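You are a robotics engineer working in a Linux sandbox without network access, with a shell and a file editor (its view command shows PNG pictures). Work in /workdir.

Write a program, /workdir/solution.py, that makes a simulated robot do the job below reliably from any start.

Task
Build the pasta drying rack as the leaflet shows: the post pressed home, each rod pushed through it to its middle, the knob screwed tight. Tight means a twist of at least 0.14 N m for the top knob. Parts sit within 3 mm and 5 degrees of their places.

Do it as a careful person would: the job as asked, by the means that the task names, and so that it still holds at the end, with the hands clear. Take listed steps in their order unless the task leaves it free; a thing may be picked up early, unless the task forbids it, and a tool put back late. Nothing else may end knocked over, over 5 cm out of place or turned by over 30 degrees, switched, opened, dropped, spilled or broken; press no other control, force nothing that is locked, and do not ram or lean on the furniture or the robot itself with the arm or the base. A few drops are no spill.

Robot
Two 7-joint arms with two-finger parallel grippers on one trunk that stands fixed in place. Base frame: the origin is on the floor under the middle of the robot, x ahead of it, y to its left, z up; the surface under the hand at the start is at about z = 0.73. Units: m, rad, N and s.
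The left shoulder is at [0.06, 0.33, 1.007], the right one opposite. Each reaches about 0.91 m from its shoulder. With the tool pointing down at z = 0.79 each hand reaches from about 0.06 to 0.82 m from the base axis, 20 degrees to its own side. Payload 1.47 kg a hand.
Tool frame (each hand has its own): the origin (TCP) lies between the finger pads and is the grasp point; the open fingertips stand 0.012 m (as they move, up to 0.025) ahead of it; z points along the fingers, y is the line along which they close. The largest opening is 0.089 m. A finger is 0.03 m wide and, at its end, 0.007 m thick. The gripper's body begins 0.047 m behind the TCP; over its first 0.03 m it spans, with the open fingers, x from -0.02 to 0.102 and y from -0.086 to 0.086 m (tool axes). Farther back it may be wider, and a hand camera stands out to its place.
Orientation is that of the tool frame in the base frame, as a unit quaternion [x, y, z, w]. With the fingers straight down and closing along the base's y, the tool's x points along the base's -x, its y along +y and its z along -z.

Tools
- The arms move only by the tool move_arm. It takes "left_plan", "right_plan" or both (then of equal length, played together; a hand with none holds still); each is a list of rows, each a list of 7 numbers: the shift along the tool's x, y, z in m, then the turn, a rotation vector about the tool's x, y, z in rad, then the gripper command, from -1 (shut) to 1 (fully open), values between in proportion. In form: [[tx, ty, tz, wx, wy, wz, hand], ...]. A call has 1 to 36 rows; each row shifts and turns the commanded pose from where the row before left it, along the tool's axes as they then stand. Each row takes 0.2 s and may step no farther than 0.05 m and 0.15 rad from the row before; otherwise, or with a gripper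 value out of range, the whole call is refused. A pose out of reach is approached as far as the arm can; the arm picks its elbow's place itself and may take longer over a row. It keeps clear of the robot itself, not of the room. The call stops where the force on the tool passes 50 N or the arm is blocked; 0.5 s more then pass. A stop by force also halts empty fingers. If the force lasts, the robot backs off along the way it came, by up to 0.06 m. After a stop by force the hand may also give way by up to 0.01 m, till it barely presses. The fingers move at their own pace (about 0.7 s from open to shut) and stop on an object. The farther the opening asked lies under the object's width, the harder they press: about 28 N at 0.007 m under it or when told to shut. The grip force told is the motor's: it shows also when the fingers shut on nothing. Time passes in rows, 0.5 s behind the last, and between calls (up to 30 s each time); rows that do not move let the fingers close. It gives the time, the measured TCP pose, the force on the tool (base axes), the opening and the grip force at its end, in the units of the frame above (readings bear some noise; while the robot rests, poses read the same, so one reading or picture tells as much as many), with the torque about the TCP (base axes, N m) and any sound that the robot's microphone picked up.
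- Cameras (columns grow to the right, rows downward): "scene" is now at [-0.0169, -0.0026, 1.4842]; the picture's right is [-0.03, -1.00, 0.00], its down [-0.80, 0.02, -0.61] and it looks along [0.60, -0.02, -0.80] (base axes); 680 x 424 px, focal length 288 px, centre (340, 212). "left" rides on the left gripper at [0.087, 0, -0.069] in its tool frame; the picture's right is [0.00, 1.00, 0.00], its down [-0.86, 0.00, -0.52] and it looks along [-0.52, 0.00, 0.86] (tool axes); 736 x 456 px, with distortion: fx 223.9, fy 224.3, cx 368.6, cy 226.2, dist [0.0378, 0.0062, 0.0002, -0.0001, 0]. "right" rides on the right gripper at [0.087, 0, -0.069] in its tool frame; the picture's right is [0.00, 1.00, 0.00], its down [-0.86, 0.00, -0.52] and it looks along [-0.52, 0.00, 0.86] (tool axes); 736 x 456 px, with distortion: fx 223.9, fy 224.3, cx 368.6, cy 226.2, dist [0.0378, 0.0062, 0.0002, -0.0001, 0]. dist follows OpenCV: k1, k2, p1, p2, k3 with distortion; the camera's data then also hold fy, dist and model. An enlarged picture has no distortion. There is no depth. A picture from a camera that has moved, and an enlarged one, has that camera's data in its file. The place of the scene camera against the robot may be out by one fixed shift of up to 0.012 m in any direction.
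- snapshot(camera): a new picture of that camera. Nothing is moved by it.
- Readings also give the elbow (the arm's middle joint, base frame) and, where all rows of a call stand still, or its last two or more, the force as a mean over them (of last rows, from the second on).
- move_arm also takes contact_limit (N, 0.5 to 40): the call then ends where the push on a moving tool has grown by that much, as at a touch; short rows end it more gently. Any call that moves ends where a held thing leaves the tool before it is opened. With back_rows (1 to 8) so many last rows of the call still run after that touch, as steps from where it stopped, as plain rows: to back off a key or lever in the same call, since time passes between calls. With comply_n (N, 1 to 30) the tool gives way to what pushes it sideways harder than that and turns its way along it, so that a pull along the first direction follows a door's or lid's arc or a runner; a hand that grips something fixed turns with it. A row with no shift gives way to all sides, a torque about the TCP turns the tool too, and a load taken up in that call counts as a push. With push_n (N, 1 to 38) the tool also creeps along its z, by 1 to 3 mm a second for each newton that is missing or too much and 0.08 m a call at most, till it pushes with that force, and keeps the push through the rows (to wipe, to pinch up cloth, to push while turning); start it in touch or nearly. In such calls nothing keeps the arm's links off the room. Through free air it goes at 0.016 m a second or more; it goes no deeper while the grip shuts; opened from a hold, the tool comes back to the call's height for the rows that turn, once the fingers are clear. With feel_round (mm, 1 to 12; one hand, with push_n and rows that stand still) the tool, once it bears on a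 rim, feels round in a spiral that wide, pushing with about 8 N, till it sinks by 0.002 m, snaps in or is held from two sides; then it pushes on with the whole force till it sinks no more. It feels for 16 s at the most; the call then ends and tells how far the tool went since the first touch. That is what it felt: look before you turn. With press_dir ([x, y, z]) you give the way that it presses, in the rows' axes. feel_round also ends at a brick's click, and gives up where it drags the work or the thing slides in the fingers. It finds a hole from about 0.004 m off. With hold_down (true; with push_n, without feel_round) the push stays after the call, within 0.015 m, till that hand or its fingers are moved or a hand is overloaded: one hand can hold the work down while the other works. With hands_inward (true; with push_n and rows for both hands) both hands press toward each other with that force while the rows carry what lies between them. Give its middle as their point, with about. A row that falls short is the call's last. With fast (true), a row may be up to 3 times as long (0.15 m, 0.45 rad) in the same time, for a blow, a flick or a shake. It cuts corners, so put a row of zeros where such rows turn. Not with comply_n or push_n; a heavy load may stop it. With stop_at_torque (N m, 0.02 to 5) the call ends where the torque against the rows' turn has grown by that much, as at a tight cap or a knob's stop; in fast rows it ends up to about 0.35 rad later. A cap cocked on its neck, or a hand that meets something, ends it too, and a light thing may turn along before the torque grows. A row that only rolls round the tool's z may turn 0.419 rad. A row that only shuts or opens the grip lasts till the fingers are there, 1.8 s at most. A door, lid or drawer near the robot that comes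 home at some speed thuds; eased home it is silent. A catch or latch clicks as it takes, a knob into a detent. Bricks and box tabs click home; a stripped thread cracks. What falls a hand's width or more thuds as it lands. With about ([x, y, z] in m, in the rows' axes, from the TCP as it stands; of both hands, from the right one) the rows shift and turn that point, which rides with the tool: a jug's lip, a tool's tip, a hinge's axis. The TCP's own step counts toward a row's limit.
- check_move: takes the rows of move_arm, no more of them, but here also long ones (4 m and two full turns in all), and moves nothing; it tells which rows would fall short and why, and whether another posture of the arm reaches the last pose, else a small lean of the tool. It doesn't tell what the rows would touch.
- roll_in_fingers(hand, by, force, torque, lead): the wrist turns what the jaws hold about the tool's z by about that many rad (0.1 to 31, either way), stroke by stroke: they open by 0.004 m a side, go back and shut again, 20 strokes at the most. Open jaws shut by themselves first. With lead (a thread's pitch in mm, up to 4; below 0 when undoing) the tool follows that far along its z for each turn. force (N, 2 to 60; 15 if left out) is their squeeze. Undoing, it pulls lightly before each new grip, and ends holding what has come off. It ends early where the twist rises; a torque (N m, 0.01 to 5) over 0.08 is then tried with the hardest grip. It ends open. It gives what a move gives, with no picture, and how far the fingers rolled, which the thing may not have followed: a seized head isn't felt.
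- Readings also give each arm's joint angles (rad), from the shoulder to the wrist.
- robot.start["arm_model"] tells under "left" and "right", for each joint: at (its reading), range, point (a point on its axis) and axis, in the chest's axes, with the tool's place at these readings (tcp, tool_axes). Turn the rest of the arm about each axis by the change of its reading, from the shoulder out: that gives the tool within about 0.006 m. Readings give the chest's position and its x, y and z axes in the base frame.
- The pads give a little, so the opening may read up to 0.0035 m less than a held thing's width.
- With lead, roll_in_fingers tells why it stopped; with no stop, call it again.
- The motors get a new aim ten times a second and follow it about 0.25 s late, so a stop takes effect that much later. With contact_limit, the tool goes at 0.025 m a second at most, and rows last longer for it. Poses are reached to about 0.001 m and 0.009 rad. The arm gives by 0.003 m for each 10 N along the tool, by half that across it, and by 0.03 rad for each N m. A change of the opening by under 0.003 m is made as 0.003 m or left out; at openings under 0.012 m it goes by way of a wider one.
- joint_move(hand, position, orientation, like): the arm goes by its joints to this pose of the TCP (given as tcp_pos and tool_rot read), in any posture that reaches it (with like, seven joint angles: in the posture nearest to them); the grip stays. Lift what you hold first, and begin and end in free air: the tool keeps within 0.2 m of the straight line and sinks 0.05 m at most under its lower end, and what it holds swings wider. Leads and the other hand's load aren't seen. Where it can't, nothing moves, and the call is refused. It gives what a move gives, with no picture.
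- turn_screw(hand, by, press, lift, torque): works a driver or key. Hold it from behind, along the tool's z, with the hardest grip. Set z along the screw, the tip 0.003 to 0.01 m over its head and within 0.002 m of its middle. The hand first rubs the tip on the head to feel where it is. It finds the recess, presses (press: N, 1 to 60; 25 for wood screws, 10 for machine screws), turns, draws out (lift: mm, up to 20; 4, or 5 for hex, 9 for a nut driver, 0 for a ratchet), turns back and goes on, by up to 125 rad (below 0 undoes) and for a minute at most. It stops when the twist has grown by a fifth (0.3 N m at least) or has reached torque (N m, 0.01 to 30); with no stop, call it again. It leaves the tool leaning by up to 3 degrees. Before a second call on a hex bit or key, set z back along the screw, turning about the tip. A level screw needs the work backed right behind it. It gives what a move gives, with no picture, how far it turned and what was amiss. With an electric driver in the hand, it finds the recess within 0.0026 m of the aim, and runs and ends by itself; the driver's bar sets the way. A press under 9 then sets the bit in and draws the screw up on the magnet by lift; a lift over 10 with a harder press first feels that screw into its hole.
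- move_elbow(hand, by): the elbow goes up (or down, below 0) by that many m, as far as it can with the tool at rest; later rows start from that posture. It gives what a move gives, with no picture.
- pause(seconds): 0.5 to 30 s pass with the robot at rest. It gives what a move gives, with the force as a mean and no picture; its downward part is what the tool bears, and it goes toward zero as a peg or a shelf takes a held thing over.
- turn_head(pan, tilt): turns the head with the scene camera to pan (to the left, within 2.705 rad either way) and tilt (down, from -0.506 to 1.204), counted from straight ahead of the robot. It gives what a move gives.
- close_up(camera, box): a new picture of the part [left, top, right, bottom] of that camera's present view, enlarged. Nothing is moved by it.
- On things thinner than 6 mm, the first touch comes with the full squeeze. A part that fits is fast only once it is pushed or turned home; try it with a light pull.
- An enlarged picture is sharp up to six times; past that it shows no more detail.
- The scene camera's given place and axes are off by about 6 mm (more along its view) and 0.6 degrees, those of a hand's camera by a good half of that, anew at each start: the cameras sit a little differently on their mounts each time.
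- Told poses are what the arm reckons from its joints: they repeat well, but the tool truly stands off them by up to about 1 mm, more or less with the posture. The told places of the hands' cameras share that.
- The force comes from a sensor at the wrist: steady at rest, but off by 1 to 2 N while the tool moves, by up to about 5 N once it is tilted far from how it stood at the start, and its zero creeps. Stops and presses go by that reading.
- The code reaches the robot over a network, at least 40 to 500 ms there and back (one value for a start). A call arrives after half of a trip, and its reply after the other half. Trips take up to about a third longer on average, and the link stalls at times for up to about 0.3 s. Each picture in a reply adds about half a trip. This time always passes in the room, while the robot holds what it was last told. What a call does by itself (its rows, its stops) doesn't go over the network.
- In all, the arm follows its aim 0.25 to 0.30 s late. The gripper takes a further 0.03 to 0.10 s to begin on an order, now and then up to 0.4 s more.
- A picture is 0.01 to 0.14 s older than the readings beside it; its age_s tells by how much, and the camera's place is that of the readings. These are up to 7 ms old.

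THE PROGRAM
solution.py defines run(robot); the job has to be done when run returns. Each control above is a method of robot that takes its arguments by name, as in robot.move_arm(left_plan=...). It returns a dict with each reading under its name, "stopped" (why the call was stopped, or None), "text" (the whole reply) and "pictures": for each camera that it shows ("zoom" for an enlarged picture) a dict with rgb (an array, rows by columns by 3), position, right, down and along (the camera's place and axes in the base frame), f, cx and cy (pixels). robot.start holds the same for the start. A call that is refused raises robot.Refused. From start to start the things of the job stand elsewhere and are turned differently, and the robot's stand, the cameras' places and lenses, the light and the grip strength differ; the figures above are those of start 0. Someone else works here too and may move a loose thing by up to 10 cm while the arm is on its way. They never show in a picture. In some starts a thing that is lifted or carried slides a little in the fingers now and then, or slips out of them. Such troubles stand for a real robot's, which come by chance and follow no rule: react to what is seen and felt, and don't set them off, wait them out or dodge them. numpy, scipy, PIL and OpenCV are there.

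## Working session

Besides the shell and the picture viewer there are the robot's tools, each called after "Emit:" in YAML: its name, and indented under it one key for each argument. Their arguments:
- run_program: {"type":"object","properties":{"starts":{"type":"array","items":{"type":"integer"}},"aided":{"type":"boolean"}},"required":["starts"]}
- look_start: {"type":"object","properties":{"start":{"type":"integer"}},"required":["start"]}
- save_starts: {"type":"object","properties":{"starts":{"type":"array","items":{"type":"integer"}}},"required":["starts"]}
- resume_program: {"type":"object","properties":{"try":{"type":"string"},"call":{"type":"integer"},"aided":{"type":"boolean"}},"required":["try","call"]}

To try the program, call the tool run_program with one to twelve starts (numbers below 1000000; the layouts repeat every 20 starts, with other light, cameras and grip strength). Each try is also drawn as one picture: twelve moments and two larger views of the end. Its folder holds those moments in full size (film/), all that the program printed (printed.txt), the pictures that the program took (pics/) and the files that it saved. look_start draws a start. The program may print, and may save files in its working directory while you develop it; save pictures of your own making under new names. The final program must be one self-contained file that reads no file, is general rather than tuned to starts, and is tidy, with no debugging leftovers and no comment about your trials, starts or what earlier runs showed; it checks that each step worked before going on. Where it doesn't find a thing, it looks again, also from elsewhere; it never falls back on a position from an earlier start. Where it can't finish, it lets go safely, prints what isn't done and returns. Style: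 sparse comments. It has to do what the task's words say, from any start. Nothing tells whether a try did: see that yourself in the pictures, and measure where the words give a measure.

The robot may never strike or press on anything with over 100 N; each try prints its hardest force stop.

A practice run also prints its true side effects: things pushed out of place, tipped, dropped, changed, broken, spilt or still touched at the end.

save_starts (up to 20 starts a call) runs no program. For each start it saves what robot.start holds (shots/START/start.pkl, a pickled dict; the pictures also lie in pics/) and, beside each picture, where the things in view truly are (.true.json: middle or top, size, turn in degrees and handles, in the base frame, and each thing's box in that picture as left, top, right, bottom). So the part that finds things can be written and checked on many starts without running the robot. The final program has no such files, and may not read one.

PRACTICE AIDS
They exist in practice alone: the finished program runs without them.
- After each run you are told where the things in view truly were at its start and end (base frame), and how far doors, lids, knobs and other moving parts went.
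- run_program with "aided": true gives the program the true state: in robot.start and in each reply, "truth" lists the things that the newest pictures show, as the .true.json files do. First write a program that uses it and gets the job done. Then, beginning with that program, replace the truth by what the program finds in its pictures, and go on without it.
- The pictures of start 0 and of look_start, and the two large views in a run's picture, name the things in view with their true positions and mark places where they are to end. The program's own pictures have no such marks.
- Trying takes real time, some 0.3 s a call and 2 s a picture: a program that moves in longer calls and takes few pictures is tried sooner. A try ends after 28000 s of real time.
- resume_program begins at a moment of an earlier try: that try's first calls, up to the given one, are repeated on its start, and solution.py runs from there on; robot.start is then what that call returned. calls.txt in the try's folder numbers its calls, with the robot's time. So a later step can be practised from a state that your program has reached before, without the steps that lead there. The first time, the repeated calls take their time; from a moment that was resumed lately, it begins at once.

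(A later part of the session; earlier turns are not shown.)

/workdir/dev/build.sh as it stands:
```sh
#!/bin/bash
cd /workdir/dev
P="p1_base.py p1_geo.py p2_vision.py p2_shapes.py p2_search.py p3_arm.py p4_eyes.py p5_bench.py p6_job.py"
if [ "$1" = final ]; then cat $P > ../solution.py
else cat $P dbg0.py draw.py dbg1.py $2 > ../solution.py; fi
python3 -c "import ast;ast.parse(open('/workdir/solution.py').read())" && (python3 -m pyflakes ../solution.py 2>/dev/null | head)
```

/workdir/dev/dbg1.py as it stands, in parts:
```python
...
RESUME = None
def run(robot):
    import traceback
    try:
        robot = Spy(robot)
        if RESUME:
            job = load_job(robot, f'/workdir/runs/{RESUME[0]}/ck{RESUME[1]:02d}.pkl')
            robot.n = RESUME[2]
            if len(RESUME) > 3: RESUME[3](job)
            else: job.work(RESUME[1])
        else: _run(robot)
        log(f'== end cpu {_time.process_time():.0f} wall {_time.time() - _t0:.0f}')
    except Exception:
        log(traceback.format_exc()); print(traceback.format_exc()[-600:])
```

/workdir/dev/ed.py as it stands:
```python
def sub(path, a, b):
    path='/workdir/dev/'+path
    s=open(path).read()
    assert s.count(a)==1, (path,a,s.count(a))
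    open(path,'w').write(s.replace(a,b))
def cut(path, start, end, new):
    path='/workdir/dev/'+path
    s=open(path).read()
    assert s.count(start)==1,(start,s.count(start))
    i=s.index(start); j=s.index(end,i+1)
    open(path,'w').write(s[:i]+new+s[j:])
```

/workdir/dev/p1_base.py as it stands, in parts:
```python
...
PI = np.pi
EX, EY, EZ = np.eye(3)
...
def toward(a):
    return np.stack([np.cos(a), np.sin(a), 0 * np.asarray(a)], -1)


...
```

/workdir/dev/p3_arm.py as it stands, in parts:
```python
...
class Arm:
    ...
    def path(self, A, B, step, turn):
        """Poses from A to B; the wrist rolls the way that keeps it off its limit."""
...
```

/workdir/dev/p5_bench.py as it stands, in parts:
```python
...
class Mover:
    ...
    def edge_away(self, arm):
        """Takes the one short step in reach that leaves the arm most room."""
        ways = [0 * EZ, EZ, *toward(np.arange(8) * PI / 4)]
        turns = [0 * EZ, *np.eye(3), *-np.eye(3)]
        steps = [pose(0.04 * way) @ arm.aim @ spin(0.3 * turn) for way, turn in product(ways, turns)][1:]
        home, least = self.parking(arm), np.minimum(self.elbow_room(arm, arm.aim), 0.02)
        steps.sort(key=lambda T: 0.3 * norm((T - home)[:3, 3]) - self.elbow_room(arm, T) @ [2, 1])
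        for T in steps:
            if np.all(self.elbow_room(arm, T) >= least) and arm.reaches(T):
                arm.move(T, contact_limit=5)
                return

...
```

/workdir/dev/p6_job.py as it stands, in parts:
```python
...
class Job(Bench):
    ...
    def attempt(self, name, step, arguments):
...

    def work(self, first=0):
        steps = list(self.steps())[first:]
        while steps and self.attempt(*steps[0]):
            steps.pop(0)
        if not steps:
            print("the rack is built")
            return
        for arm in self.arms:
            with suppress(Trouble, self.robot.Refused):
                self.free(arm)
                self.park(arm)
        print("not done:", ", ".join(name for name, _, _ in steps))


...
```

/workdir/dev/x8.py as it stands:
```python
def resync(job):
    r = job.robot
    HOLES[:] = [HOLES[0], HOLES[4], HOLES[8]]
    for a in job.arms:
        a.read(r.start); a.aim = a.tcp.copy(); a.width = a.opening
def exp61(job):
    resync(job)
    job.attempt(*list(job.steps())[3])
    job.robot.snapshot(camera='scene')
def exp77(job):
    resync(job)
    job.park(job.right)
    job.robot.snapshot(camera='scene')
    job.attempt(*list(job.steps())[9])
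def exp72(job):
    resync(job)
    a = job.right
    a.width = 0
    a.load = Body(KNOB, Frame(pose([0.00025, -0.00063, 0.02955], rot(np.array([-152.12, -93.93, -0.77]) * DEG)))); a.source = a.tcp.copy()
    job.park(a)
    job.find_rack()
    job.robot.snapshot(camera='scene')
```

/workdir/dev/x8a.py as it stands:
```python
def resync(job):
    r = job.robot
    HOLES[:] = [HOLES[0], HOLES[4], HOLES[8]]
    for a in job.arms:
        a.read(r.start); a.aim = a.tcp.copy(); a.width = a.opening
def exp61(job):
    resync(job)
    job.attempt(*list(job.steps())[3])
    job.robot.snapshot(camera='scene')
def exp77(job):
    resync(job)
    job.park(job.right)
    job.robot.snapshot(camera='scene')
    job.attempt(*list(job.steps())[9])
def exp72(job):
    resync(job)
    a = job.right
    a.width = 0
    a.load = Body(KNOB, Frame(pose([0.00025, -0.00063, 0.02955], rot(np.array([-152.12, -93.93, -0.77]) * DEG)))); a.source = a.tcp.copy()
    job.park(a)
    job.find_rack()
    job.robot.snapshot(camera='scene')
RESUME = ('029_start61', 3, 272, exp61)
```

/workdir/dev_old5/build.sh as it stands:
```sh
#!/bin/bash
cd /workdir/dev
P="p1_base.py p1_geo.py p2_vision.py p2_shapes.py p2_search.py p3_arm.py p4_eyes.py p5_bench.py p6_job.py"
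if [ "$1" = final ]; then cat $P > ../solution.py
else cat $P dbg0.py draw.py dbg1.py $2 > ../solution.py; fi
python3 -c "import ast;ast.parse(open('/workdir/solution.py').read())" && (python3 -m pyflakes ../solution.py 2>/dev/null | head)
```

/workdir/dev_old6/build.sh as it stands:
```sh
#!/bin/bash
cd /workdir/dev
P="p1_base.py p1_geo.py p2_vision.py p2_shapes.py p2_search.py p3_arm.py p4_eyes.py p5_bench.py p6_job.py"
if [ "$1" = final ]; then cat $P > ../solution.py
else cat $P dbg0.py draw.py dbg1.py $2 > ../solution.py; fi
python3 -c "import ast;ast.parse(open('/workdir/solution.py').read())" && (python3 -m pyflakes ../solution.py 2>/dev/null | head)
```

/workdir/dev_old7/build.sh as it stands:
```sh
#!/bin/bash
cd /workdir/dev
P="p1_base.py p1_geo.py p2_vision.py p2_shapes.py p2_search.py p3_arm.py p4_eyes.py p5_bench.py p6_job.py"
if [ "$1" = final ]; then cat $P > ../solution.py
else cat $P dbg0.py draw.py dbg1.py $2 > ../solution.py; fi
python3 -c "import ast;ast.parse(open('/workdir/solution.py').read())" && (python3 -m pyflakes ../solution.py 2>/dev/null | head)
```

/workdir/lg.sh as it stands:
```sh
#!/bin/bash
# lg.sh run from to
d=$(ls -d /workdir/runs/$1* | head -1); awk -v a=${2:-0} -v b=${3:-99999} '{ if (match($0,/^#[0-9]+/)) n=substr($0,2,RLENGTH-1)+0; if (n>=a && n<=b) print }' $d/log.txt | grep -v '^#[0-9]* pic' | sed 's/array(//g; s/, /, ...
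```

```bash
cd /workdir; ./lg.sh 030_start61 0 9999 260 | head -80
```

```text
== step 3 press the post home after call 272 cpu 1 wall 313
 route left len 0.48 top 1.05 room 0.120
 route left len 0.70 top 1.15 room 0.120
#273 check ok 3
#274 t=374.9 L n=13 p=[0.3903,0.4512,1.0497] F=[-0.2,0.2,-0.5] T=[-0.02,-0.04,0.0] op=0.0096/0.1 q=[1.0,-0.9,-0.9,2.2,-0.6,1.6,0.3] ey=0.53 
 route right len 0.49 top 1.05 room 0.100
 route right len 0.71 top 1.15 room 0.100
#275 check right hand would fall short: row 1,2,3,4 (row 1: the arm would meet the robot's body; short by 0.121 m and 0.0 rad; another posture of the arm reaches the last pose) 4
#276 check right hand would fall short: row 1,2,3,4,5,6 (row 1: the arm would meet the robot's body; short by 0.114 m and 0.0 rad; another posture of the arm reaches the last pose) 6
#277 t=376.1 R n=19 p=[0.32,-0.0853,0.9087] F=[-0.6,0.0,-0.2] T=[-0.04,-0.06,-0.09] op=0.0888/0.0 q=[-0.6,1.3,0.7,3.0,-0.8,-1.6,-1.2] ey=-0.45 ["right hand out of reach,approached as far as the arm can: row 1 (row 1: the arm would meet the robot's body; short 
#278 check right hand would fall short: row 1 (row 1: the arm would meet the robot's body; short by 0.04 m and 0.314 rad; no clear posture reaches the last pose from here; it does with the tool turned by [0.035,0.07,0.244] rad about the base axes) 1
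#279 check right hand would fall short: row 1 (row 1: the arm would meet the robot's body; short by 0.04 m and 0.314 rad; no clear posture reaches the last pose from here; it does with the tool turned by [-0.122,0.157,0.175] rad about the base axes) 1
#280 check right hand would fall short: row 1 (row 1: the arm would meet the robot's body; short by 0.037 m and 0.297 rad; another posture of the arm reaches the last pose) 1
#281 check right hand would fall short: row 1 (row 1: the arm would meet the robot's body; short by 0.035 m and 0.0 rad; no clear posture reaches the last pose from here; it does with the tool turned by [0.0,0.0,0.262] rad about the base axes) 1
#282 check right hand would fall short: row 1 (row 1: the arm would meet the robot's body; short by 0.035 m and 0.262 rad; no clear posture reaches the last pose from here; it does with the tool turned by [-0.192,0.157,0.07] rad about the base axes) 1
#283 check right hand would fall short: row 1 (row 1: the arm would meet the robot's body; short by 0.035 m and 0.262 rad; no clear posture reaches the last pose from here; it does with the tool turned by [-0.14,0.105,0.489] rad about the base axes) 1
#284 check right hand would fall short: row 1 (row 1: the arm would meet the robot's body; short by 0.037 m and 0.297 rad; another posture of the arm reaches the last pose) 1
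#285 check right hand would fall short: row 1 (row 1: the arm would meet the robot's body; short by 0.036 m and 0.0 rad; no clear posture reaches the last pose from here; it does with the tool turned by [-0.017,0.0,0.524] rad about the base axes) 1
#286 check right hand would fall short: row 1 (row 1: the arm would meet the robot's body; short by 0.037 m and 0.297 rad; no clear posture reaches the last pose from here; it does with the tool turned by [0.105,-0.087,0.506] rad about the base axes) 1
#287 check right hand would fall short: row 1 (row 1: the arm would meet the robot's body; short by 0.036 m and 0.279 rad; no clear posture reaches the last pose from here; it does with the tool turned by [-0.07,0.052,0.244] rad about the base axes) 1
#288 check right hand would fall short: row 1 (row 1: the arm would meet the robot's body; short by 0.039 m and 0.297 rad; no clear posture reaches the last pose from here; it does with the tool turned by [0.209,-0.314,-0.367] rad about the base axes) 1
#289 check right hand would fall short: row 1 (row 1: the arm would meet the robot's body; short by 0.04 m and 0.314 rad; no clear posture reaches the last pose from here; it does with the tool turned by [-0.209,0.157,0.0] rad about the base axes) 1
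#290 check right hand would fall short: row 1 (row 1: the arm would meet the robot's body; short by 0.039 m and 0.297 rad; no clear posture reaches the last pose from here; it does with the tool turned by [0.0,0.0,-0.262] rad about the base axes) 1
#291 check right hand would fall short: row 1 (row 1: the arm would meet the robot's body; short by 0.038 m and 0.0 rad; no clear posture reaches the last pose from here; it does with the tool turned by [-0.017,0.0,0.524] rad about the base axes) 1
#292 check right hand would fall short: row 1 (row 1: the arm would meet the robot's body; short by 0.038 m and 0.297 rad; no clear posture reaches the last pose from here; it does with the tool turned by [0.105,-0.087,0.506] rad about the base axes) 1
#293 check right hand would fall short: row 1 (row 1: the arm would meet the robot's body; short by 0.036 m and 0.279 rad; no clear posture reaches the last pose from here; it does with the tool turned by [-0.14,0.105,0.489] rad about the base axes) 1
#294 check right hand would fall short: row 1 (row 1: the arm would meet the robot's body; short by 0.038 m and 0.297 rad; no clear posture reaches the last pose from here; it does with the tool turned by [0.209,-0.314,-0.367] rad about the base axes) 1
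#295 check right hand would fall short: row 1 (row 1: the arm would meet the robot's body; short by 0.034 m and 0.262 rad; another posture of the arm reaches the last pose) 1
#296 check right hand would fall short: row 1 (row 1: the arm would meet the robot's body; short by 0.04 m and 0.314 rad; another posture of the arm reaches the last pose) 1
#297 check right hand would fall short: row 1 (row 1: the arm would meet the robot's body; short by 0.04 m and 0.0 rad; no clear posture reaches the last pose from here; it does with the tool turned by [0.0,0.0,0.262] rad about the base axes) 1
#298 check right hand would fall short: row 1 (row 1: the arm would meet the robot's body; short by 0.04 m and 0.314 rad; another posture of the arm reaches the last pose) 1
#299 check right hand would fall short: row 1 (row 1: the arm would meet the robot's body; short by 0.039 m and 0.297 rad; another posture of the arm reaches the last pose) 1
#300 check right hand would fall short: row 1 (row 1: the arm would meet the robot's body; short by 0.039 m and 0.297 rad; no clear posture reaches the last pose from here; it does with the tool turned by [-0.07,0.052,0.244] rad about the base axes) 1
#301 check right hand would fall short: row 1 (row 1: the arm would meet the robot's body; short by 0.0 m and 0.314 rad; another posture of the arm reaches the last pose) 1
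#302 check right hand would fall short: row 1 (row 1: the arm would meet the robot's body; short by 0.037 m and 0.279 rad; no clear posture reaches the last pose from here; it does with the tool turned by [0.0,0.0,0.262] rad about the base axes) 1
#303 check ok 1
#304 t=381.6 R n=3 contact_limit=5 p=[0.3474,-0.114,0.9082] F=[-0.9,0.3,0.1] T=[-0.09,-0.02,-0.15] op=0.0888/0.1 q=[-0.8,1.2,0.7,3.0,-1.0,-1.4,-0.8] ey=-0.50 
 route right len 0.45 top 1.05 room 0.096
 route right len 0.67 top 1.15 room 0.096
#305 check right hand would fall short: row 1,2,3,4 (row 1: the arm would meet the robot's body; short by 0.089 m and 0.0 rad; another posture of the arm reaches the last pose) 4
#306 check right hand would fall short: row 1,2,3,4,5,6 (row 1: the arm would meet the robot's body; short by 0.089 m and 0.0 rad; another posture of the arm reaches the last pose) 6
#307 t=383.3 R n=19 p=[0.3473,-0.1139,0.9397] F=[-0.5,0.2,-0.2] T=[-0.05,-0.06,-0.11] op=0.0888/0.0 q=[-0.6,0.9,0.7,3.1,-0.8,-1.6,-0.6] ey=-0.45 ["right hand out of reach,approached as far as the arm can: row 2 (row 2: the arm would meet the robot's body; shor
#308 check right hand would fall short: row 1 (row 1: the arm would meet the robot's body; short by 0.027 m and 0.0 rad; no clear posture reaches the last pose from here; it does with the tool turned by [0.052,-0.052,0.244] rad about the base axes) 1
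#309 check right hand would fall short: row 1 (row 1: the arm would meet the robot's body; short by 0.028 m and 0.227 rad; another posture of the arm reaches the last pose) 1
#310 check right hand would fall short: row 1 (row 1: the arm would meet the robot's body; short by 0.04 m and 0.314 rad; another posture of the arm reaches the last pose) 1
#311 check right hand would fall short: row 1 (row 1: the arm would meet the robot's body; short by 0.027 m and 0.209 rad; no clear posture reaches the last pose from here; it does with the tool turned by [0.0,0.0,0.262] rad about the base axes) 1
#312 check ok 1
#313 t=386.2 R n=3 contact_limit=5 p=[0.3478,-0.1543,0.9392] F=[-0.2,-0.4,-0.2] T=[-0.06,-0.03,0.0] op=0.0888/0.1 q=[-0.8,0.8,0.4,2.8,-1.6,-1.3,-0.1] ey=-0.49 
 route right len 0.37 top 1.05 room 0.143
 route right len 0.59 top 1.15 room 0.143
#314 check ok 4
#315 t=391.1 R n=18 p=[0.3899,-0.4496,1.0492] F=[-0.1,0.1,-0.2] T=[-0.01,-0.01,0.0] op=0.0888/0.1 q=[-2.3,-0.6,1.4,1.8,-2.6,-1.5,2.2] ey=-0.25 
#316 t=395.8 joint_move R n=0 p=[0.3894,-0.4495,1.0489] F=[-0.3,-0.1,0.0] T=[0.01,-0.05,0.0] op=0.0888/0.1 q=[0.8,-0.7,-0.8,2.2,-0.5,1.5,0.2] ey=-0.48 
 find rack [403.19 18.23 731.11 0.17 0.32 -5.05]
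 d001 rack [[0.94,0.94,0.96]]
== end cpu 1 wall 339
```

```bash
cd /workdir; (cat dev/x8.py; echo "RESUME = ('029_start77', 9, 633, exp77)") > dev/x8a.py; dev/build.sh dev x8a.py
```

```text
(no output)
```

Emit:
resume_program:
  try: "029_start77"
  call: 633

```text
start 77: the program ran to its end; ended at 1218 s after 61 calls; force stops 0; side effects: pasta rod is still touched; picture: runs/031_start77/film.png
truly, at the start (base frame, m): lower rack foot middle [0.56, -0.045, 0.745], turned -101.0 degrees; notched cross foot middle [0.595, -0.4, 0.753], turned -90.0 degrees; drying rod middle [0.54, 0.364, 0.754], turned 0.0 degrees; drying rod middle [0.54, 0.334, 0.754], turned 0.0 degrees; drying rod middle [0.54, 0.304, 0.754], turned 0.0 degrees; drying rod middle [0.54, 0.274, 0.754], turned 0.0 degrees; drying rod middle [0.54, 0.244, 0.754], turned 0.0 degrees; drying rod middle [0.54, 0.214, 0.754], turned 0.0 degrees; drying rod middle [0.54, 0.186, 0.754], turned 0.0 degrees; drying rod middle [0.54, 0.154, 0.754], turned 0.0 degrees; drying rod middle [0.54, 0.124, 0.754], turned 0.0 degrees; drilled post middle [0.558, -0.307, 0.762], turned -90.0 degrees; top knob middle [0.488, -0.483, 0.745], turned 154.0 degrees; rod board middle [0.54, 0.245, 0.741], turned -90.0 degrees; post board middle [0.555, -0.345, 0.744], turned -90.0 degrees
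truly, at the end (base frame, m): lower rack foot middle [0.513, -0.032, 0.745], turned 22.0 degrees; notched cross foot middle [0.514, -0.032, 0.745], turned -157.0 degrees; drying rod middle [0.54, 0.364, 0.754], turned 0.0 degrees; drying rod middle [0.54, 0.334, 0.754], turned 0.0 degrees; drying rod middle [0.54, 0.304, 0.754], turned 0.0 degrees; drying rod middle [0.54, 0.275, 0.754], turned 0.0 degrees; drying rod middle [0.54, 0.244, 0.754], turned 0.0 degrees; drying rod middle [0.54, 0.215, 0.754], turned -1.0 degrees; drying rod middle [0.514, -0.034, 1.038], turned 104.0 degrees; drying rod middle [0.514, -0.032, 0.96], turned 21.0 degrees; drying rod middle [0.514, -0.033, 0.882], turned -56.0 degrees; drilled post middle [0.513, -0.032, 0.903], turned 22.0 degrees; top knob middle [0.513, -0.032, 1.076], turned 128.0 degrees; rod board middle [0.54, 0.245, 0.741], turned -90.0 degrees; pasta rack leaflet middle [0.87, -0.065, 0.863], turned -90.0 degrees
```

```bash
cd /workdir; ./lg.sh 031_start77 0 9999 200 | head -50
```

```text
 route right len 0.38 top 1.05 room 0.263
 route right len 0.59 top 1.15 room 0.263
#634 check right hand would fall short: row 2,3,4 (row 2: joint 6,7 at its end (1 is at the shoulder); short by 0.11 m and 0.0 rad; another posture of the arm reaches the last pose) 4
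#635 check right hand would fall short: row 2,3,4 (row 2: joint 6,7 at its end (1 is at the shoulder); short by 0.17 m and 0.0 rad; another posture of the arm reaches the last pose) 5
#636 t=974.5 R n=13 p=[0.483,-0.5348,0.8099] F=[0.6,0.2,0.2] T=[-0.01,0.02,0.05] op=0.0407/0.0 q=[-0.4,1.3,-0.3,0.7,-2.9,-1.7,3.0] ey=-0.45 ['right hand out of reach,approached as far as the arm can: 
#637 check right hand would fall short: row 1 (row 1: joint 6,7 at its end (1 is at the shoulder); short by 0.02 m and 0.0 rad; another posture of the arm reaches the last pose) 1
#638 check ok 1
#639 t=977.3 R n=3 contact_limit=5 p=[0.4826,-0.5349,0.8499] F=[0.4,-0.3,0.0] T=[0.06,0.03,-0.01] op=0.0407/0.0 q=[-0.2,0.8,-0.5,1.3,-2.8,-1.2,2.9] ey=-0.40 
 route right len 0.29 top 1.05 room 0.263
 route right len 0.51 top 1.15 room 0.263
#640 check right hand would fall short: row 1 (row 1: joint 6,7 at its end (1 is at the shoulder); short by 0.009 m and 0.0 rad; another posture of the arm reaches the last pose) 2
#641 check right hand would fall short: row 2,3 (row 2: joint 6,7 at its end (1 is at the shoulder); short by 0.126 m and 0.0 rad; another posture of the arm reaches the last pose) 4
#642 t=979.9 R n=9 p=[0.4816,-0.5349,1.0203] F=[0.3,0.3,0.2] T=[-0.02,0.0,0.02] op=0.0407/0.0 q=[-0.3,0.7,-0.3,0.9,-3.0,-1.7,3.0] ey=-0.42 ['right hand out of reach,approached as far as the arm can: r
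#643 t=984.8 joint_move R n=0 p=[0.3896,-0.4499,1.0493] F=[0.7,0.3,0.0] T=[-0.02,0.05,-0.01] op=0.0407/0.1 q=[0.8,-0.7,-0.8,2.2,-0.5,1.5,0.2] ey=-0.48 
== step 9 screw the knob tight after call 644 cpu 1 wall 1064
 recognise knob far [ 0.4734 -0.5322 0.7437] axis [-0. 0. 1.] share 0.92
 d001
 recognise knob far [ 0.8078 -0.1015 0.7428] axis [-0.43 -0.9 0.05] share 0.47
 d002
 recognise knob far [ 0.8089 -0.1387 0.7493] axis [-0.4 -0.91 -0.1 ] share 0.44
 d003
 route right len 0.19 top 1.04 room 0.257
#650 check ok 2
#651 t=991.0 R n=7 p=[0.4508,-0.5211,0.8666] F=[0.5,0.0,0.2] T=[0.0,0.02,0.01] op=0.0488/0.1 q=[1.4,-0.4,-1.8,2.2,-0.5,1.0,0.3] ey=-0.46 
 recognise knob hand [ 0.476 -0.5304 0.7456] axis [-0. -0. 1.] share 0.94
 d004
 examine knob ([ 476.04,-530.41, 730.65, 0.09, -0.14, 0. ]),[ 0.476 ,-0.5304, 0.7456]))
 route right len 0.03 top 0.86 room 0.283
#654 check ok 2
#655 t=993.6 R n=3 p=[0.4764,-0.5298,0.8302] F=[0.2,0.0,0.0] T=[0.0,-0.01,0.0] op=0.0488/0.1 q=[1.5,-0.5,-1.9,2.2,-0.6,0.8,0.4] ey=-0.48 
#657 t=997.6 R n=4 contact_limit=6 p=[0.4764,-0.5288,0.7601] F=[0.5,0.1,0.1] T=[-0.02,0.02,0.0] op=0.0488/0.1 q=[1.7,-0.6,-2.2,2.2,-0.8,0.7,0.6] ey=-0.52 
#658 t=999.0 R n=1 p=[0.4762,-0.5288,0.7603] F=[0.32,0.06,0.23] T=[0.0,0.02,0.0] op=0.0329/27.8 q=[1.7,-0.6,-2.2,2.2,-0.8,0.7,0.6] ey=-0.52 
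 take True [ 475.9 -530.34 760.67 175.48 -40.06 0.06]
 d005 take [[0.94],[0.94]]
 held [ 0.48 1.41 29.64 -175.37 39.53 0.42]
 route right len 0.29 top 0.81 room 0.059
#659 check ok 4
#660 t=1002.6 R n=13 p=[0.4946,-0.2808,0.8098] F=[0.3,0.0,0.1] T=[0.02,0.0,-0.01] op=0.0329/27.8 q=[2.1,-0.4,-1.9,2.3,-0.6,0.8,1.0] ey=-0.43 
 route right len 0.57 top 1.12 room 0.033
#661 check ok 6
#662 t=1009.2 R n=27 p=[0.5127,-0.0303,1.1243] F=[0.5,0.1,0.0] T=[0.01,0.02,-0.01] op=0.0329/27.9 q=[1.4,0.5,-1.1,1.2,0.4,1.7,0.9] ey=-0.19 
 in hand [-0.01 1.86 -0.09 -0.13 0.13 0. ]
 d006 inhand [[0.78]]
#664 t=1011.3 R n=4 contact_limit=8 p=[0.5125,-0.0324,1.112] F=[0.4,0.19,0.13] T=[-0.03,0.02,-0.02] op=0.0329/28.0 q=[1.4,0.4,-1.1,1.3,0.4,1.6,0.9] ey=-0.20 
#665 t=1012.7 R n=3 contact_limit=8 p=[0.5139,-0.0327,1.111] F=[0.35,0.18,-0.15] T=[-0.04,0.01,-0.01] op=0.0329/27.6 q=[1.4,0.4,-1.1,1.3,0.4,1.6,0.9] ey=-0.19 
 trim [-0.06 -0.17 -0.02 -0.08 0.14 -0.19]
 route left len 0.41 top 1.14 room 0.089
#666 check ok 3
#667 t=1016.7 L n=15 p=[0.4095,0.1156,1.137] F=[0.66,-0.78,0.83] T=[0.03,0.05,-0.01] op=0.0104/0.0 q=[1.0,-0.5,-0.5,2.1,0.1,1.2,0.6] ey=0.43 
 sight: held moved [-0.12 -0.57 -0.53 -0.16 -0.1 0. ] rack [ 513.65 -32.79 729.13 0.04 0.04 -154.6 ]
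```

```bash
cd /workdir; (cat dev/x8.py; echo "RESUME = ('029_start72', 9, 571, exp72)") > dev/x8a.py; dev/build.sh dev x8a.py
```

```text
(no output)
```

Emit:
resume_program:
  try: "029_start72"
  call: 571

```text
start 72: the program ran to its end; ended at 902 s after 8 calls; force stops 0; side effects: pasta knob is still touched; picture: runs/032_start72/film.png
truly, at the start (base frame, m): lower rack foot middle [0.64, -0.055, 0.745], turned -92.0 degrees; notched cross foot middle [0.679, -0.447, 0.753], turned 70.0 degrees; drying rod middle [0.59, 0.364, 0.754], turned 0.0 degrees; drying rod middle [0.59, 0.334, 0.754], turned 0.0 degrees; drying rod middle [0.59, 0.304, 0.754], turned 0.0 degrees; drying rod middle [0.59, 0.274, 0.754], turned 0.0 degrees; drying rod middle [0.59, 0.244, 0.754], turned 0.0 degrees; drying rod middle [0.59, 0.214, 0.754], turned 0.0 degrees; drying rod middle [0.59, 0.186, 0.754], turned 0.0 degrees; drying rod middle [0.59, 0.154, 0.754], turned 0.0 degrees; drying rod middle [0.59, 0.124, 0.754], turned 0.0 degrees; drilled post middle [0.597, -0.318, 0.762], turned -89.0 degrees; top knob middle [0.475, -0.377, 0.753], turned -41.0 degrees; post board middle [0.595, -0.356, 0.744], turned -89.0 degrees; rod board middle [0.59, 0.245, 0.741], turned -90.0 degrees
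truly, at the end (base frame, m): lower rack foot middle [0.566, -0.057, 0.745], turned -164.0 degrees; notched cross foot middle [0.566, -0.057, 0.745], turned 17.0 degrees; drying rod middle [0.59, 0.364, 0.754], turned 0.0 degrees; drying rod middle [0.59, 0.334, 0.754], turned 0.0 degrees; drying rod middle [0.59, 0.305, 0.754], turned 0.0 degrees; drying rod middle [0.59, 0.274, 0.754], turned 0.0 degrees; drying rod middle [0.59, 0.244, 0.754], turned 0.0 degrees; drying rod middle [0.59, 0.214, 0.754], turned 0.0 degrees; drying rod middle [0.566, -0.056, 1.038], turned 96.0 degrees; drying rod middle [0.567, -0.056, 0.96], turned -165.0 degrees; drying rod middle [0.566, -0.056, 0.882], turned -65.0 degrees; drilled post middle [0.566, -0.057, 0.903], turned -163.0 degrees; top knob middle [0.389, -0.449, 1.03], turned -143.0 degrees; post board middle [0.592, -0.361, 0.744], turned -88.0 degrees; rod board middle [0.59, 0.245, 0.741], turned -90.0 degrees
```

```bash
cd /workdir; ./lg.sh 032_start72 0 9999 220 | head -30
```

```text
#572 check ok 1
#573 t=893.6 R n=3 contact_limit=5 p=[0.5378,-0.2416,0.7658] F=[0.1,0.0,0.6] T=[-0.03,0.01,0.01] op=0.0329/27.7 q=[2.0,-1.0,-1.9,2.2,-1.2,0.9,-0.2] ey=-0.54 ['stopped in row 2 (right hand): touch']
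#574 check ok 1
#575 t=896.0 R n=3 contact_limit=5 p=[0.5246,-0.2554,0.7669] F=[0.6,-0.6,0.4] T=[0.02,0.08,0.05] op=0.0325/28.1 q=[1.9,-1.1,-1.9,2.3,-1.3,0.7,-0.3] ey=-0.57 ['stopped in row 3 (right hand): touch']
 route right len 0.49 top 1.05 room 0.037
 route right len 0.71 top 1.15 room 0.037
#576 check ok 6
#577 t=901.1 R n=20 p=[0.3889,-0.4487,1.0503] F=[-0.3,0.1,0.3] T=[0.0,-0.03,-0.01] op=0.0325/27.8 q=[0.9,-0.8,-0.9,2.2,-0.6,1.6,0.2] ey=-0.51 
 find rack [566.36 -56.14 729.58 -0. 0.01 16.64]
 d001 rack [[0.93,0.92,0.91]]
== end cpu 2 wall 1137
```

```bash
cd /workdir; cat > /tmp/e2.py <<'EOF'
import sys; sys.path.insert(0,'dev')
from ed import *
sub('p5_bench.py','''        ways = [0 * EZ, EZ, *toward(np.arange(8) * PI / 4)]
''','''        level = toward(np.arange(8) * PI / 4)
        ways = [0 * EZ, EZ, *level, *(level + 0.5 * EZ)]
''')
sub('p6_job.py','''    def work(self, first=0):
        steps = list(self.steps())[first:]
''','''    def work(self):
        steps = list(self.steps())
''')
sub('dbg1.py','''            else: job.work(RESUME[1])
''','''            else:
                _all = list(job.steps())
                for s in _all[RESUME[1]:]:
                    if not job.attempt(*s): break
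''')
EOF
python3 /tmp/e2.py; cat dev/p2_vision.py dev/p2_search.py
```

```text
class Frame:
    """A pose to be estimated, with how far it may lie from its first guess (own axes)."""

    def __init__(self, T, shift=0.0, turn=0.0):
        self.T, self.prior = T.copy(), T.copy()
        self.slack = np.r_[np.broadcast_to(shift, 3), np.broadcast_to(turn, 3)].astype(float)

    def restart(self, shift=0.0, turn=0.0):
        """Takes the present estimate as the first guess."""
        self.__init__(self.T, shift, turn)
        return self


def chain(frames):
    T = np.eye(4)
    for frame in frames:
        T = T @ frame.T
    return T


def colours(rgb):
    log = np.log(cv2.GaussianBlur(rgb.astype(np.float32), (0, 0), 0.8) + 4)
    red, yellow = log[..., 0] - log[..., 1], log[..., 1] - log[..., 2]
    return np.dstack([log.mean(2), red - yellow, red + yellow])


def table_colour(rgb):
    """Brightness, hue and saturation of the bare table, the largest wooden area in view."""
    c = colours(rgb).reshape(-1, 3)
    c = c[c[:, 0] > 3.8]
    return np.median(c[c[:, 2] > np.percentile(c[:, 2], 93) - 0.15], axis=0)


def ramp(x, a, b):
    return np.clip((x - a) / (b - a), 0, 1)


def sample(image, uv):
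    uv = uv.astype(np.float32)
    flat = uv.reshape(-1, uv.shape[-2], 2)
    out = cv2.remap(image, flat[..., 0], flat[..., 1], cv2.INTER_LINEAR, borderMode=cv2.BORDER_REPLICATE)
    return out.reshape(uv.shape[:-1] + image.shape[2:])


class View:
    """An undistorted picture, the frames that place its camera, what is wood in it and what blocks the sight."""

    def __init__(self, pic, frames, table, clutter=()):
        self.frames, self.clutter = frames, list(clutter)
        self.f, self.centre = pic["f"], np.array([pic["cx"], pic["cy"]])
        self.size = np.array(pic["rgb"].shape[1::-1])
        self.rgb = cv2.GaussianBlur(pic["rgb"].astype(np.float32), (0, 0), 0.7)
        bright, hue, sat = np.moveaxis(colours(pic["rgb"]) - table.astype(np.float32), 2, 0)
        wood = ramp(sat, -0.26, -0.16)
        dark = ramp(hue + 0.12 * np.clip(sat - 0.05, 0, 0.4) + 0.04 * np.clip(-bright - 0.3, 0, 0.7), 0.025, 0.06)
        self.maps = {"dark": wood * dark, "pale": wood * ramp(-hue, 0.035, 0.07), "wood": wood, "bright": bright}

    def project(self, X):
        c = carry(inv(chain(self.frames)), X)
        depth = np.maximum(c[..., 2], 1e-3)
        return self.centre + self.f * c[..., :2] / depth[..., None], depth

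    def shows(self, uv, border=2):
        return np.all((uv > border) & (uv < self.size - 1 - border), axis=-1)


class Body:
    def __init__(self, shape, *frames):
        self.shape, self.frames = shape, frames

    @property
    def T(self):
        return chain(self.frames)


def hidden(X, eye, bodies):
    """Which of the points X can't be seen from eye."""
    ray = eye - X
    length = norm(ray, axis=1, keepdims=True)
    out = np.zeros(len(X), bool)
    for body in bodies:
        back = inv(body.T)
        start, way = carry(back, X), (ray / length) @ back[:3, :3].T
        low, high = body.shape.box
        with np.errstate(divide="ignore", invalid="ignore"):
            t = np.stack([(low - start) / way, (high - start) / way])
        near = np.maximum(np.nanmax(t.min(0), axis=1), 1.5 * MM)
        far = np.minimum(np.nanmin(t.max(0), axis=1), length[:, 0] - 0.02)
        k = np.flatnonzero((far > near) & ~out)
        t = near[k, None] + (far - near)[k, None] * np.linspace(0.02, 0.98, 20)
        out[k] = body.shape.inside(start[k, None] + t[..., None] * way[k, None]).any(1)
    return out


def in_line(X, eye, bodies):
    """Which of the points X have one of the bodies before or behind them."""
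    return hidden(X + 0.4 * unit(X - eye), eye, bodies)


def find_edges(view, body, blockers, reach, rough):
    """Looks across the body's expected edges, within reach (m), for the real ones."""
    T, eye = body.T, chain(view.frames)[:3, 3]
    P, along, outward, outline = body.shape.edges(carry(inv(T), eye))
    X = carry(T, P)
    uv, depth = view.project(X)
    keep = view.shows(uv, 4) & (depth > 0.03) & (outline | (not rough))
    keep[keep] = ~hidden(X[keep], eye, blockers)
    if rough:
        alike = [other for other in blockers if other is not body and other.shape.wood == body.shape.wood]
        keep[keep] = ~in_line(X[keep], eye, alike)
    tangent = view.project(X + along @ T[:3, :3].T * 1e-4)[0] - uv
    keep &= norm(tangent, axis=1) > 0.1e-4 * view.f / depth
    if keep.sum() < 3:
        return None
    P, X, uv, depth, tangent = P[keep], X[keep], uv[keep], depth[keep], unit(tangent[keep])
    normal = tangent[:, ::-1] * [1, -1]
    side = view.project(X + outward[keep] @ T[:3, :3].T * 1e-4)[0] - uv
    normal *= np.where(np.sum(side * normal, 1) < 0, -1, 1)[:, None]
    scale = view.f / depth
    span = np.maximum(reach * scale, 2.5)
    stride = np.maximum(span / 12, 0.5)
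    across = np.arange(-18, 19) * stride[:, None]
    breadth = np.clip(0.5 * MM * scale, 0.7, 2.0)[:, None, None] * np.linspace(-1.5, 1.5, 5)[:, None]
    spots = (uv[:, None, None] + breadth[..., None] * tangent[:, None, None]
             + across[:, None, :, None] * normal[:, None, None])
    if rough:
        line = sample(view.maps[body.shape.wood], spots).mean(1)
        total = np.cumsum(line, axis=1)
        mean = (total[:, 4:] - total[:, :-4]) / 4
        score = np.pad(mean[:, :-5] - mean[:, 5:], ((0, 0), (5, 4)))
        least = 0.3
    else:
        line = sample(view.rgb, spots).mean(1)
        change = np.pad(line[:, 2:] - line[:, :-2], ((0, 0), (1, 1), (0, 0))) / (2 * stride[:, None, None])
        tone = unit(line + 4)
        shade = np.sum(change * tone, 2)
        tint = norm(change - shade[..., None] * tone, axis=2)
        score = np.hypot(shade, 3 * tint) / (norm(line.mean(1), axis=1, keepdims=True) + 20)
        least = 0.012
    peak = (score >= np.roll(score, 1, 1)) & (score > np.roll(score, -1, 1))
    peak &= (np.abs(across) <= span[:, None]) & view.shows(spots[:, 2])
    best = np.argmax(score * peak * np.exp(-0.7 * (across / span[:, None]) ** 2), axis=1).clip(1, 35)
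    k = np.arange(len(best))
    a, b, c = score[k, best - 1], score[k, best], score[k, best + 1]
    offset = across[k, best] + stride * np.clip(0.5 * (a - c) / np.minimum(a - 2 * b + c, -1e-9), -1, 1)
    weight = peak[k, best] * ramp(b, least, 2.5 * least) * ramp(sample(view.maps["wood"], spots[:, 2]).max(1), 0.1, 0.4)
    return {"P": P, "uv": uv + offset[:, None] * normal, "normal": normal, "weight": weight, "scale": scale}


def residuals(view, body, edges):
    X = carry(body.T, edges["P"])
    uv, depth = view.project(X)
    return np.sum((uv - edges["uv"]) * edges["normal"], axis=1), X, uv, depth


def improve(found, free, noise):
    """One robust Gauss-Newton step on all free frames."""
    slot = {id(frame): 6 * i for i, frame in enumerate(free)}
    slack = np.maximum(np.concatenate([frame.slack for frame in free]), 1e-6)
    drift = [inv(frame.prior) @ frame.T for frame in free]
    H = np.diag(slack ** -2)
    g = np.concatenate([np.r_[D[:3, 3], rotvec(D[:3, :3])] for D in drift]) / slack ** 2
    for view, body, edges in found:
        r, X, uv, depth = residuals(view, body, edges)
        n = edges["normal"]
        pull = np.column_stack([n * view.f, -np.sum(n * (uv - view.centre), 1)]) / depth[:, None]
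        pull = pull @ chain(view.frames)[:3, :3].T
        J = np.zeros((len(r), len(g)))
        for frames, sign in ((body.frames, 1), (view.frames, -1)):
            T = np.eye(4)
            for frame in frames:
                T = T @ frame.T
                if id(frame) in slot:
                    twist = np.hstack([pull @ T[:3, :3], np.cross(X - T[:3, 3], pull) @ T[:3, :3]])
                    J[:, slot[id(frame)]:slot[id(frame)] + 6] += sign * twist
        sigma = np.hypot(0.5, noise * edges["scale"])
        w = edges["weight"] / (1 + (r / sigma / 1.5) ** 2) ** 2 / (2 * sigma) ** 2
        H += J.T @ (J * w[:, None])
        g += J.T @ (w * r)
    step = -slack * np.linalg.solve(H * np.outer(slack, slack), g * slack)
    for frame in free:
        s = step[slot[id(frame)]:][:6]
        frame.T = frame.T @ pose(s[:3], rot(s[3:]))


def fit(scenes, reach=8 * MM):
    """Fits bodies to pictures, from within reach (m) of their poses; scenes holds (view, bodies)."""
    frames = [f for view, bodies in scenes for part in [view, *bodies] for f in part.frames]
    free = list({id(f): f for f in frames if f.slack.any()}.values())
    stages = [(r, True) for r in reach * 0.6 ** np.r_[0, np.arange(8)] if r > 2 * MM]
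    stages += [(r * MM, False) for r in (1.6, 1.2, 0.9, 0.7)]
    for span, rough in stages:
        found = [(view, body, find_edges(view, body, bodies + view.clutter, span, rough))
                 for view, bodies in scenes for body in bodies]
        found = [item for item in found if item[2]]
        for noise in (0.6, 0.35, 0.2):
            improve(found, free, noise * span)


def match(view, body, others=()):
    """The share of the body's expected edges that the view shows in their places."""
    edges = find_edges(view, body, [body, *others, *view.clutter], 0.7 * MM, False)
    if not edges:
        return 0.0
    met = np.abs(residuals(view, body, edges)[0]) < np.hypot(1.0, 0.5 * MM * edges["scale"])
    return np.sum(met & (edges["weight"] > 0.3)) / (len(met) + 6)


LOWER, CROSS, POST = Foot(True), Foot(False), Post()
ROD = Turned("pale", [(0.004, -ROD_HALF), (ROD_RADIUS, 0.003 - ROD_HALF), (ROD_RADIUS, ROD_HALF - 0.003), (0.004, ROD_HALF)], 0.004)
KNOB = Turned("dark", [(0.0148, 0), (KNOB_RADIUS, 0.0033), (KNOB_RADIUS, 0.0217), (0.013, KNOB_HEIGHT)], 0.0015)
LYING = np.array([[0, 0, 1], [1, 0, 0], [0, 1, 0.0]])
CELL = 0.003
FLOOR_PLAN = np.stack(np.meshgrid(np.arange(0.12, 0.95, CELL), np.arange(-0.85, 0.85, CELL), indexing="ij"), -1)


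def corners(shape, T):
    low, high = shape.box
    return carry(T, np.array(np.meshgrid(*zip(low, high))).reshape(3, -1).T)


def middle(shape, T):
    return carry(T, shape.box.mean(0))


def turned(shape, T, w):
    """The part at T, turned about its middle by w (own axes)."""
    return T @ pose(shape.box.mean(0), rot(w)) @ pose(-shape.box.mean(0))


def beads(shape, T):
    """A string of balls (x, y, z, radius) along a part."""
    size = np.ptp(shape.box, axis=0)
    radius = np.median(size) / 2
    along = np.linspace(-1, 1, 16) * (size.max() / 2 - radius)
    return np.column_stack([middle(shape, T) + np.outer(along, T[:3, np.argmax(size)]), np.full(16, radius)])


def at_height(z):
    return np.dstack([FLOOR_PLAN, np.full(FLOOR_PLAN.shape[:2], z)])


def overhead(view, name, z):
    """One of the view's maps, laid flat at height z."""
    uv, _ = view.project(at_height(z))
    return sample(view.maps[name], uv.clip(-9, 9999)) * view.shows(uv, 0)


def bars(plan, length, width, gap, count):
    """The best places for a bar in a flat map, as (score, place, angle)."""
    n = int((length / 2 + gap + 0.012) / CELL)
    x, y = np.mgrid[-n:n + 1, -n:n + 1] * CELL
    best, angles = np.zeros(plan.shape), np.zeros(plan.shape)
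    for angle in np.arange(0, 180, 2 if length > width else 180) * DEG:
        u, v = np.abs(x * np.cos(angle) + y * np.sin(angle)), np.abs(y * np.cos(angle) - x * np.sin(angle))
        outside = np.maximum(u - length / 2, v - width / 2) if length > width else np.hypot(u, v) - width / 2
        core, rim = ramp(-outside, -CELL / 2, CELL / 2), (outside > gap) & (outside < gap + 0.009)
        score = cv2.filter2D(plan.astype(np.float32), -1, core / core.sum() - rim / rim.sum(), borderType=cv2.BORDER_CONSTANT)
        angles[score > best] = angle
        best = np.maximum(best, score)
    found = []
    for _ in range(count):
        k = np.unravel_index(np.argmax(best), best.shape)
        found.append((best[k], FLOOR_PLAN[k], angles[k]))
        offset = (FLOOR_PLAN - FLOOR_PLAN[k]) @ rot(EZ * angles[k])[:2, :2]
        best[(np.abs(offset[..., 0]) < length * 0.7 + 0.01) & (np.abs(offset[..., 1]) < width * 0.8 + 0.006)] = 0
    return [item for item in found if item[0] > 0.3]


def guesses(view, shape, table_z, near=None, known=()):
    """Rough poses of parts of this shape that lie on the table in the view, best first."""
    length, width, gap, z, count = {LOWER: (0.24, 0.046, 0.006, 0.018, 3), CROSS: (0.24, 0.046, 0.006, 0.022, 3),
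                                    POST: (0.32, 0.036, 0.006, 0.028, 2), ROD: (0.3, 0.012, 0.004, 0.024, 12),
                                    KNOB: (0.036, 0.036, 0.008, 0.02, 4)}[shape]
    plan = overhead(view, shape.wood, table_z + z)
    if near is not None:
        plan[norm(FLOOR_PLAN - near[:2], axis=2) > 0.16 + length / 2] = 0
    cells = np.nonzero(plan > 0.05)
    plan[tuple(np.array(cells)[:, hidden_by_parts(view, at_height(table_z + z)[cells], known)])] = 0
    poses = []
    for _, (x, y), angle in bars(plan, length, width, gap, count):
        R = rot(EZ * angle) @ (LYING if shape in (POST, ROD) else np.eye(3))
        poses.append(pose(np.array([x, y, table_z + z]) - R @ shape.box.mean(0), R))
    return poses


def hidden_by_parts(view, X, bodies):
    """Which points appear at or next to one of the bodies."""
    mask = np.zeros(view.size[::-1], np.uint8)
    for body in bodies:
        uv, depth = view.project(corners(body.shape, body.T))
        if depth.min() > 0.01:
            cv2.fillConvexPoly(mask, cv2.convexHull(uv.clip(-9999, 9999).astype(np.int32)), 1)
    mask = cv2.dilate(mask, np.ones((5, 5), np.uint8))
    u, v = np.clip(view.project(X)[0], 0, view.size - 1).astype(int).T
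    return mask[v, u] > 0


def hole_darkness(views, T):
    """How much darker than their rims the post's holes look, were it at T."""
    total = []
    for view in views:
        eye = chain(view.frames)[:3, 3]
        for height, angle in PLAIN_HOLES:
            for out in (toward(angle), -toward(angle)):
                spot = carry(T, out * POST_RADIUS + EZ * (height + np.array([0, 0.003, -0.003, 0.0098, -0.0098]))[:, None])
                uv, _ = view.project(spot)
                square = unit(eye - spot[0]) @ T[:3, :3] @ out
                if square > 0.4 and view.shows(uv).all():
                    bright = sample(view.maps["bright"], uv)
                    total.append(square * np.clip(bright[3:].max() - bright[:3].mean(), 0, 0.8))
    return sum(total) / (len(total) + 2)


def slide_to_ends(views, T, reach, bodies=(), own=None):
    """How far along itself the rod at T has to go to cover what the views show of it."""
    shifts = np.arange(-reach, reach + MM / 2, MM)
    along = np.arange(-ROD_HALF - reach - 0.02, ROD_HALF + reach + 0.02, MM)
    X, score = carry(T, np.outer(along, EZ)), -np.minimum(np.abs(shifts) / (4 * MM), 1 + np.abs(shifts) / 0.03)
    for view in views:
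        eye = chain(view.frames)[:3, 3]
        aside = np.cross(unit(X - eye), T[:3, 2])
        sine = np.maximum(norm(aside, axis=1), 0.1)
        uv, depth = view.project(X + np.array([-8.5, -4, -2, 0, 2, 4, 8.5])[:, None, None] * MM * unit(aside))
        rgb, pale = sample(view.rgb, uv.clip(-9, 9999)), sample(view.maps["pale"], uv[2:5].clip(-9, 9999)).mean(0)
        core = rgb[2:5].mean(0)
        contrast = lambda a, b: ramp(norm(a - b, axis=-1) / (norm(core, axis=-1) + 20), 0.03, 0.15)
        outlined = (contrast(rgb[0], rgb[1:3].mean(0)) + contrast(rgb[6], rgb[4:6].mean(0))) / 2
        others = [body for body in (*bodies, *view.clutter) if body is not own]
        seen = sine * view.shows(uv[3]) * (depth[3] > 0.03) * ~hidden(X + ROD_RADIUS * unit(eye - X), eye, others)
        alone = ~in_line(X, eye, [body for body in others if body.shape.wood == "pale"])
        total = np.cumsum(seen * alone * (pale * (0.5 + 0.5 * outlined) - 0.55))
        step = seen * contrast(np.roll(core, 2, 0), np.roll(core, -2, 0))
        for side in (1, -1):
            end = shifts + side * ROD_HALF
            end += side * 0.005 * np.interp(end, along, np.sqrt(1 - sine ** 2) / sine)
            score += side * np.interp(end - MM / 2, along, total) + 2 * np.interp(end, along, step * np.roll(pale, 3 * side))
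    return shifts[np.argmax(score)]


def fit_lying(views, shape, T, reach=10 * MM):
    """Fits a part that lies loose, from a rough pose. Gives its pose and how well it matches."""
    def attempt(start, span, turn):
        pivot = pose(shape.box.mean(0))
        body = Body(shape, Frame(start @ pivot, 0.012, turn), Frame(inv(pivot)))
        for view in views:
            view.frames[0].T = view.frames[0].prior.copy()
        fit([(view, [body]) for view in views], span)
        return body.T, min(match(view, body) for view in views)

    if shape is POST:
        T = attempt(T, reach, [0.06, 0.06, 0])[0]
        ends = [T, T @ pose(EZ * (POST_HEIGHT - TENON[2]), rot(EX * PI)), T @ pose(EZ * POST_HEIGHT, rot(EX * PI))]
        options = [E @ pose(EZ * slide, rot(EZ * roll)) for E in ends
                   for slide in (-0.012, -0.006, 0, 0.006, 0.012) for roll in np.arange(0, PI, 12 * DEG)]
        return attempt(max(options, key=lambda option: hole_darkness(views, option)), 5 * MM, [0.03, 0.03, 0.15])
    if shape is ROD:
        T = attempt(T, min(reach, 7 * MM), [0.04, 0.04, 0])[0]
        return attempt(T @ pose(EZ * slide_to_ends(views, T, 0.15)), 4 * MM, [0.04, 0.04, 0])
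    if shape is KNOB:
        results = []
        for tilt, count in ((0, 1), (PI, 1), (0.4, 6), (PI / 2, 12)):
            for way in toward(np.arange(count) * 2 * PI / count):
                results.append(attempt(pose(middle(shape, T), rot(way * tilt)) @ pose(-shape.box.mean(0)), reach, [0.2, 0.2, 0]))
            best = max(results, key=lambda result: result[1])
            if best[1] > 0.8 and tilt:
                break
        return best
    results, slack = [], [0.1, 0.08, 0.08]
    for roll in (0, PI, PI / 2, -PI / 2):
        flat = attempt(turned(shape, T, EX * roll), reach, slack)
        results.append(flat)
        for tilt, span in ((0.17 * EX, 4 * MM), (-0.17 * EX, 4 * MM), (0.17 * EY, reach), (-0.17 * EY, reach)):
            if results[-1][1] > 0.88:
                return results[-1]
            results.append(attempt(turned(shape, flat[0], tilt), span, slack))
    return max(results, key=lambda result: result[1])


def recognise(view, shape, T, reach):
    """Like fit_lying; a lower foot that looks more like the cross foot counts for less."""
    fitted, share = fit_lying([view], shape, T, reach)
    return fitted, share * (0.6 if shape is LOWER and fit_lying([view], CROSS, T, reach)[1] > share else 1)
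```

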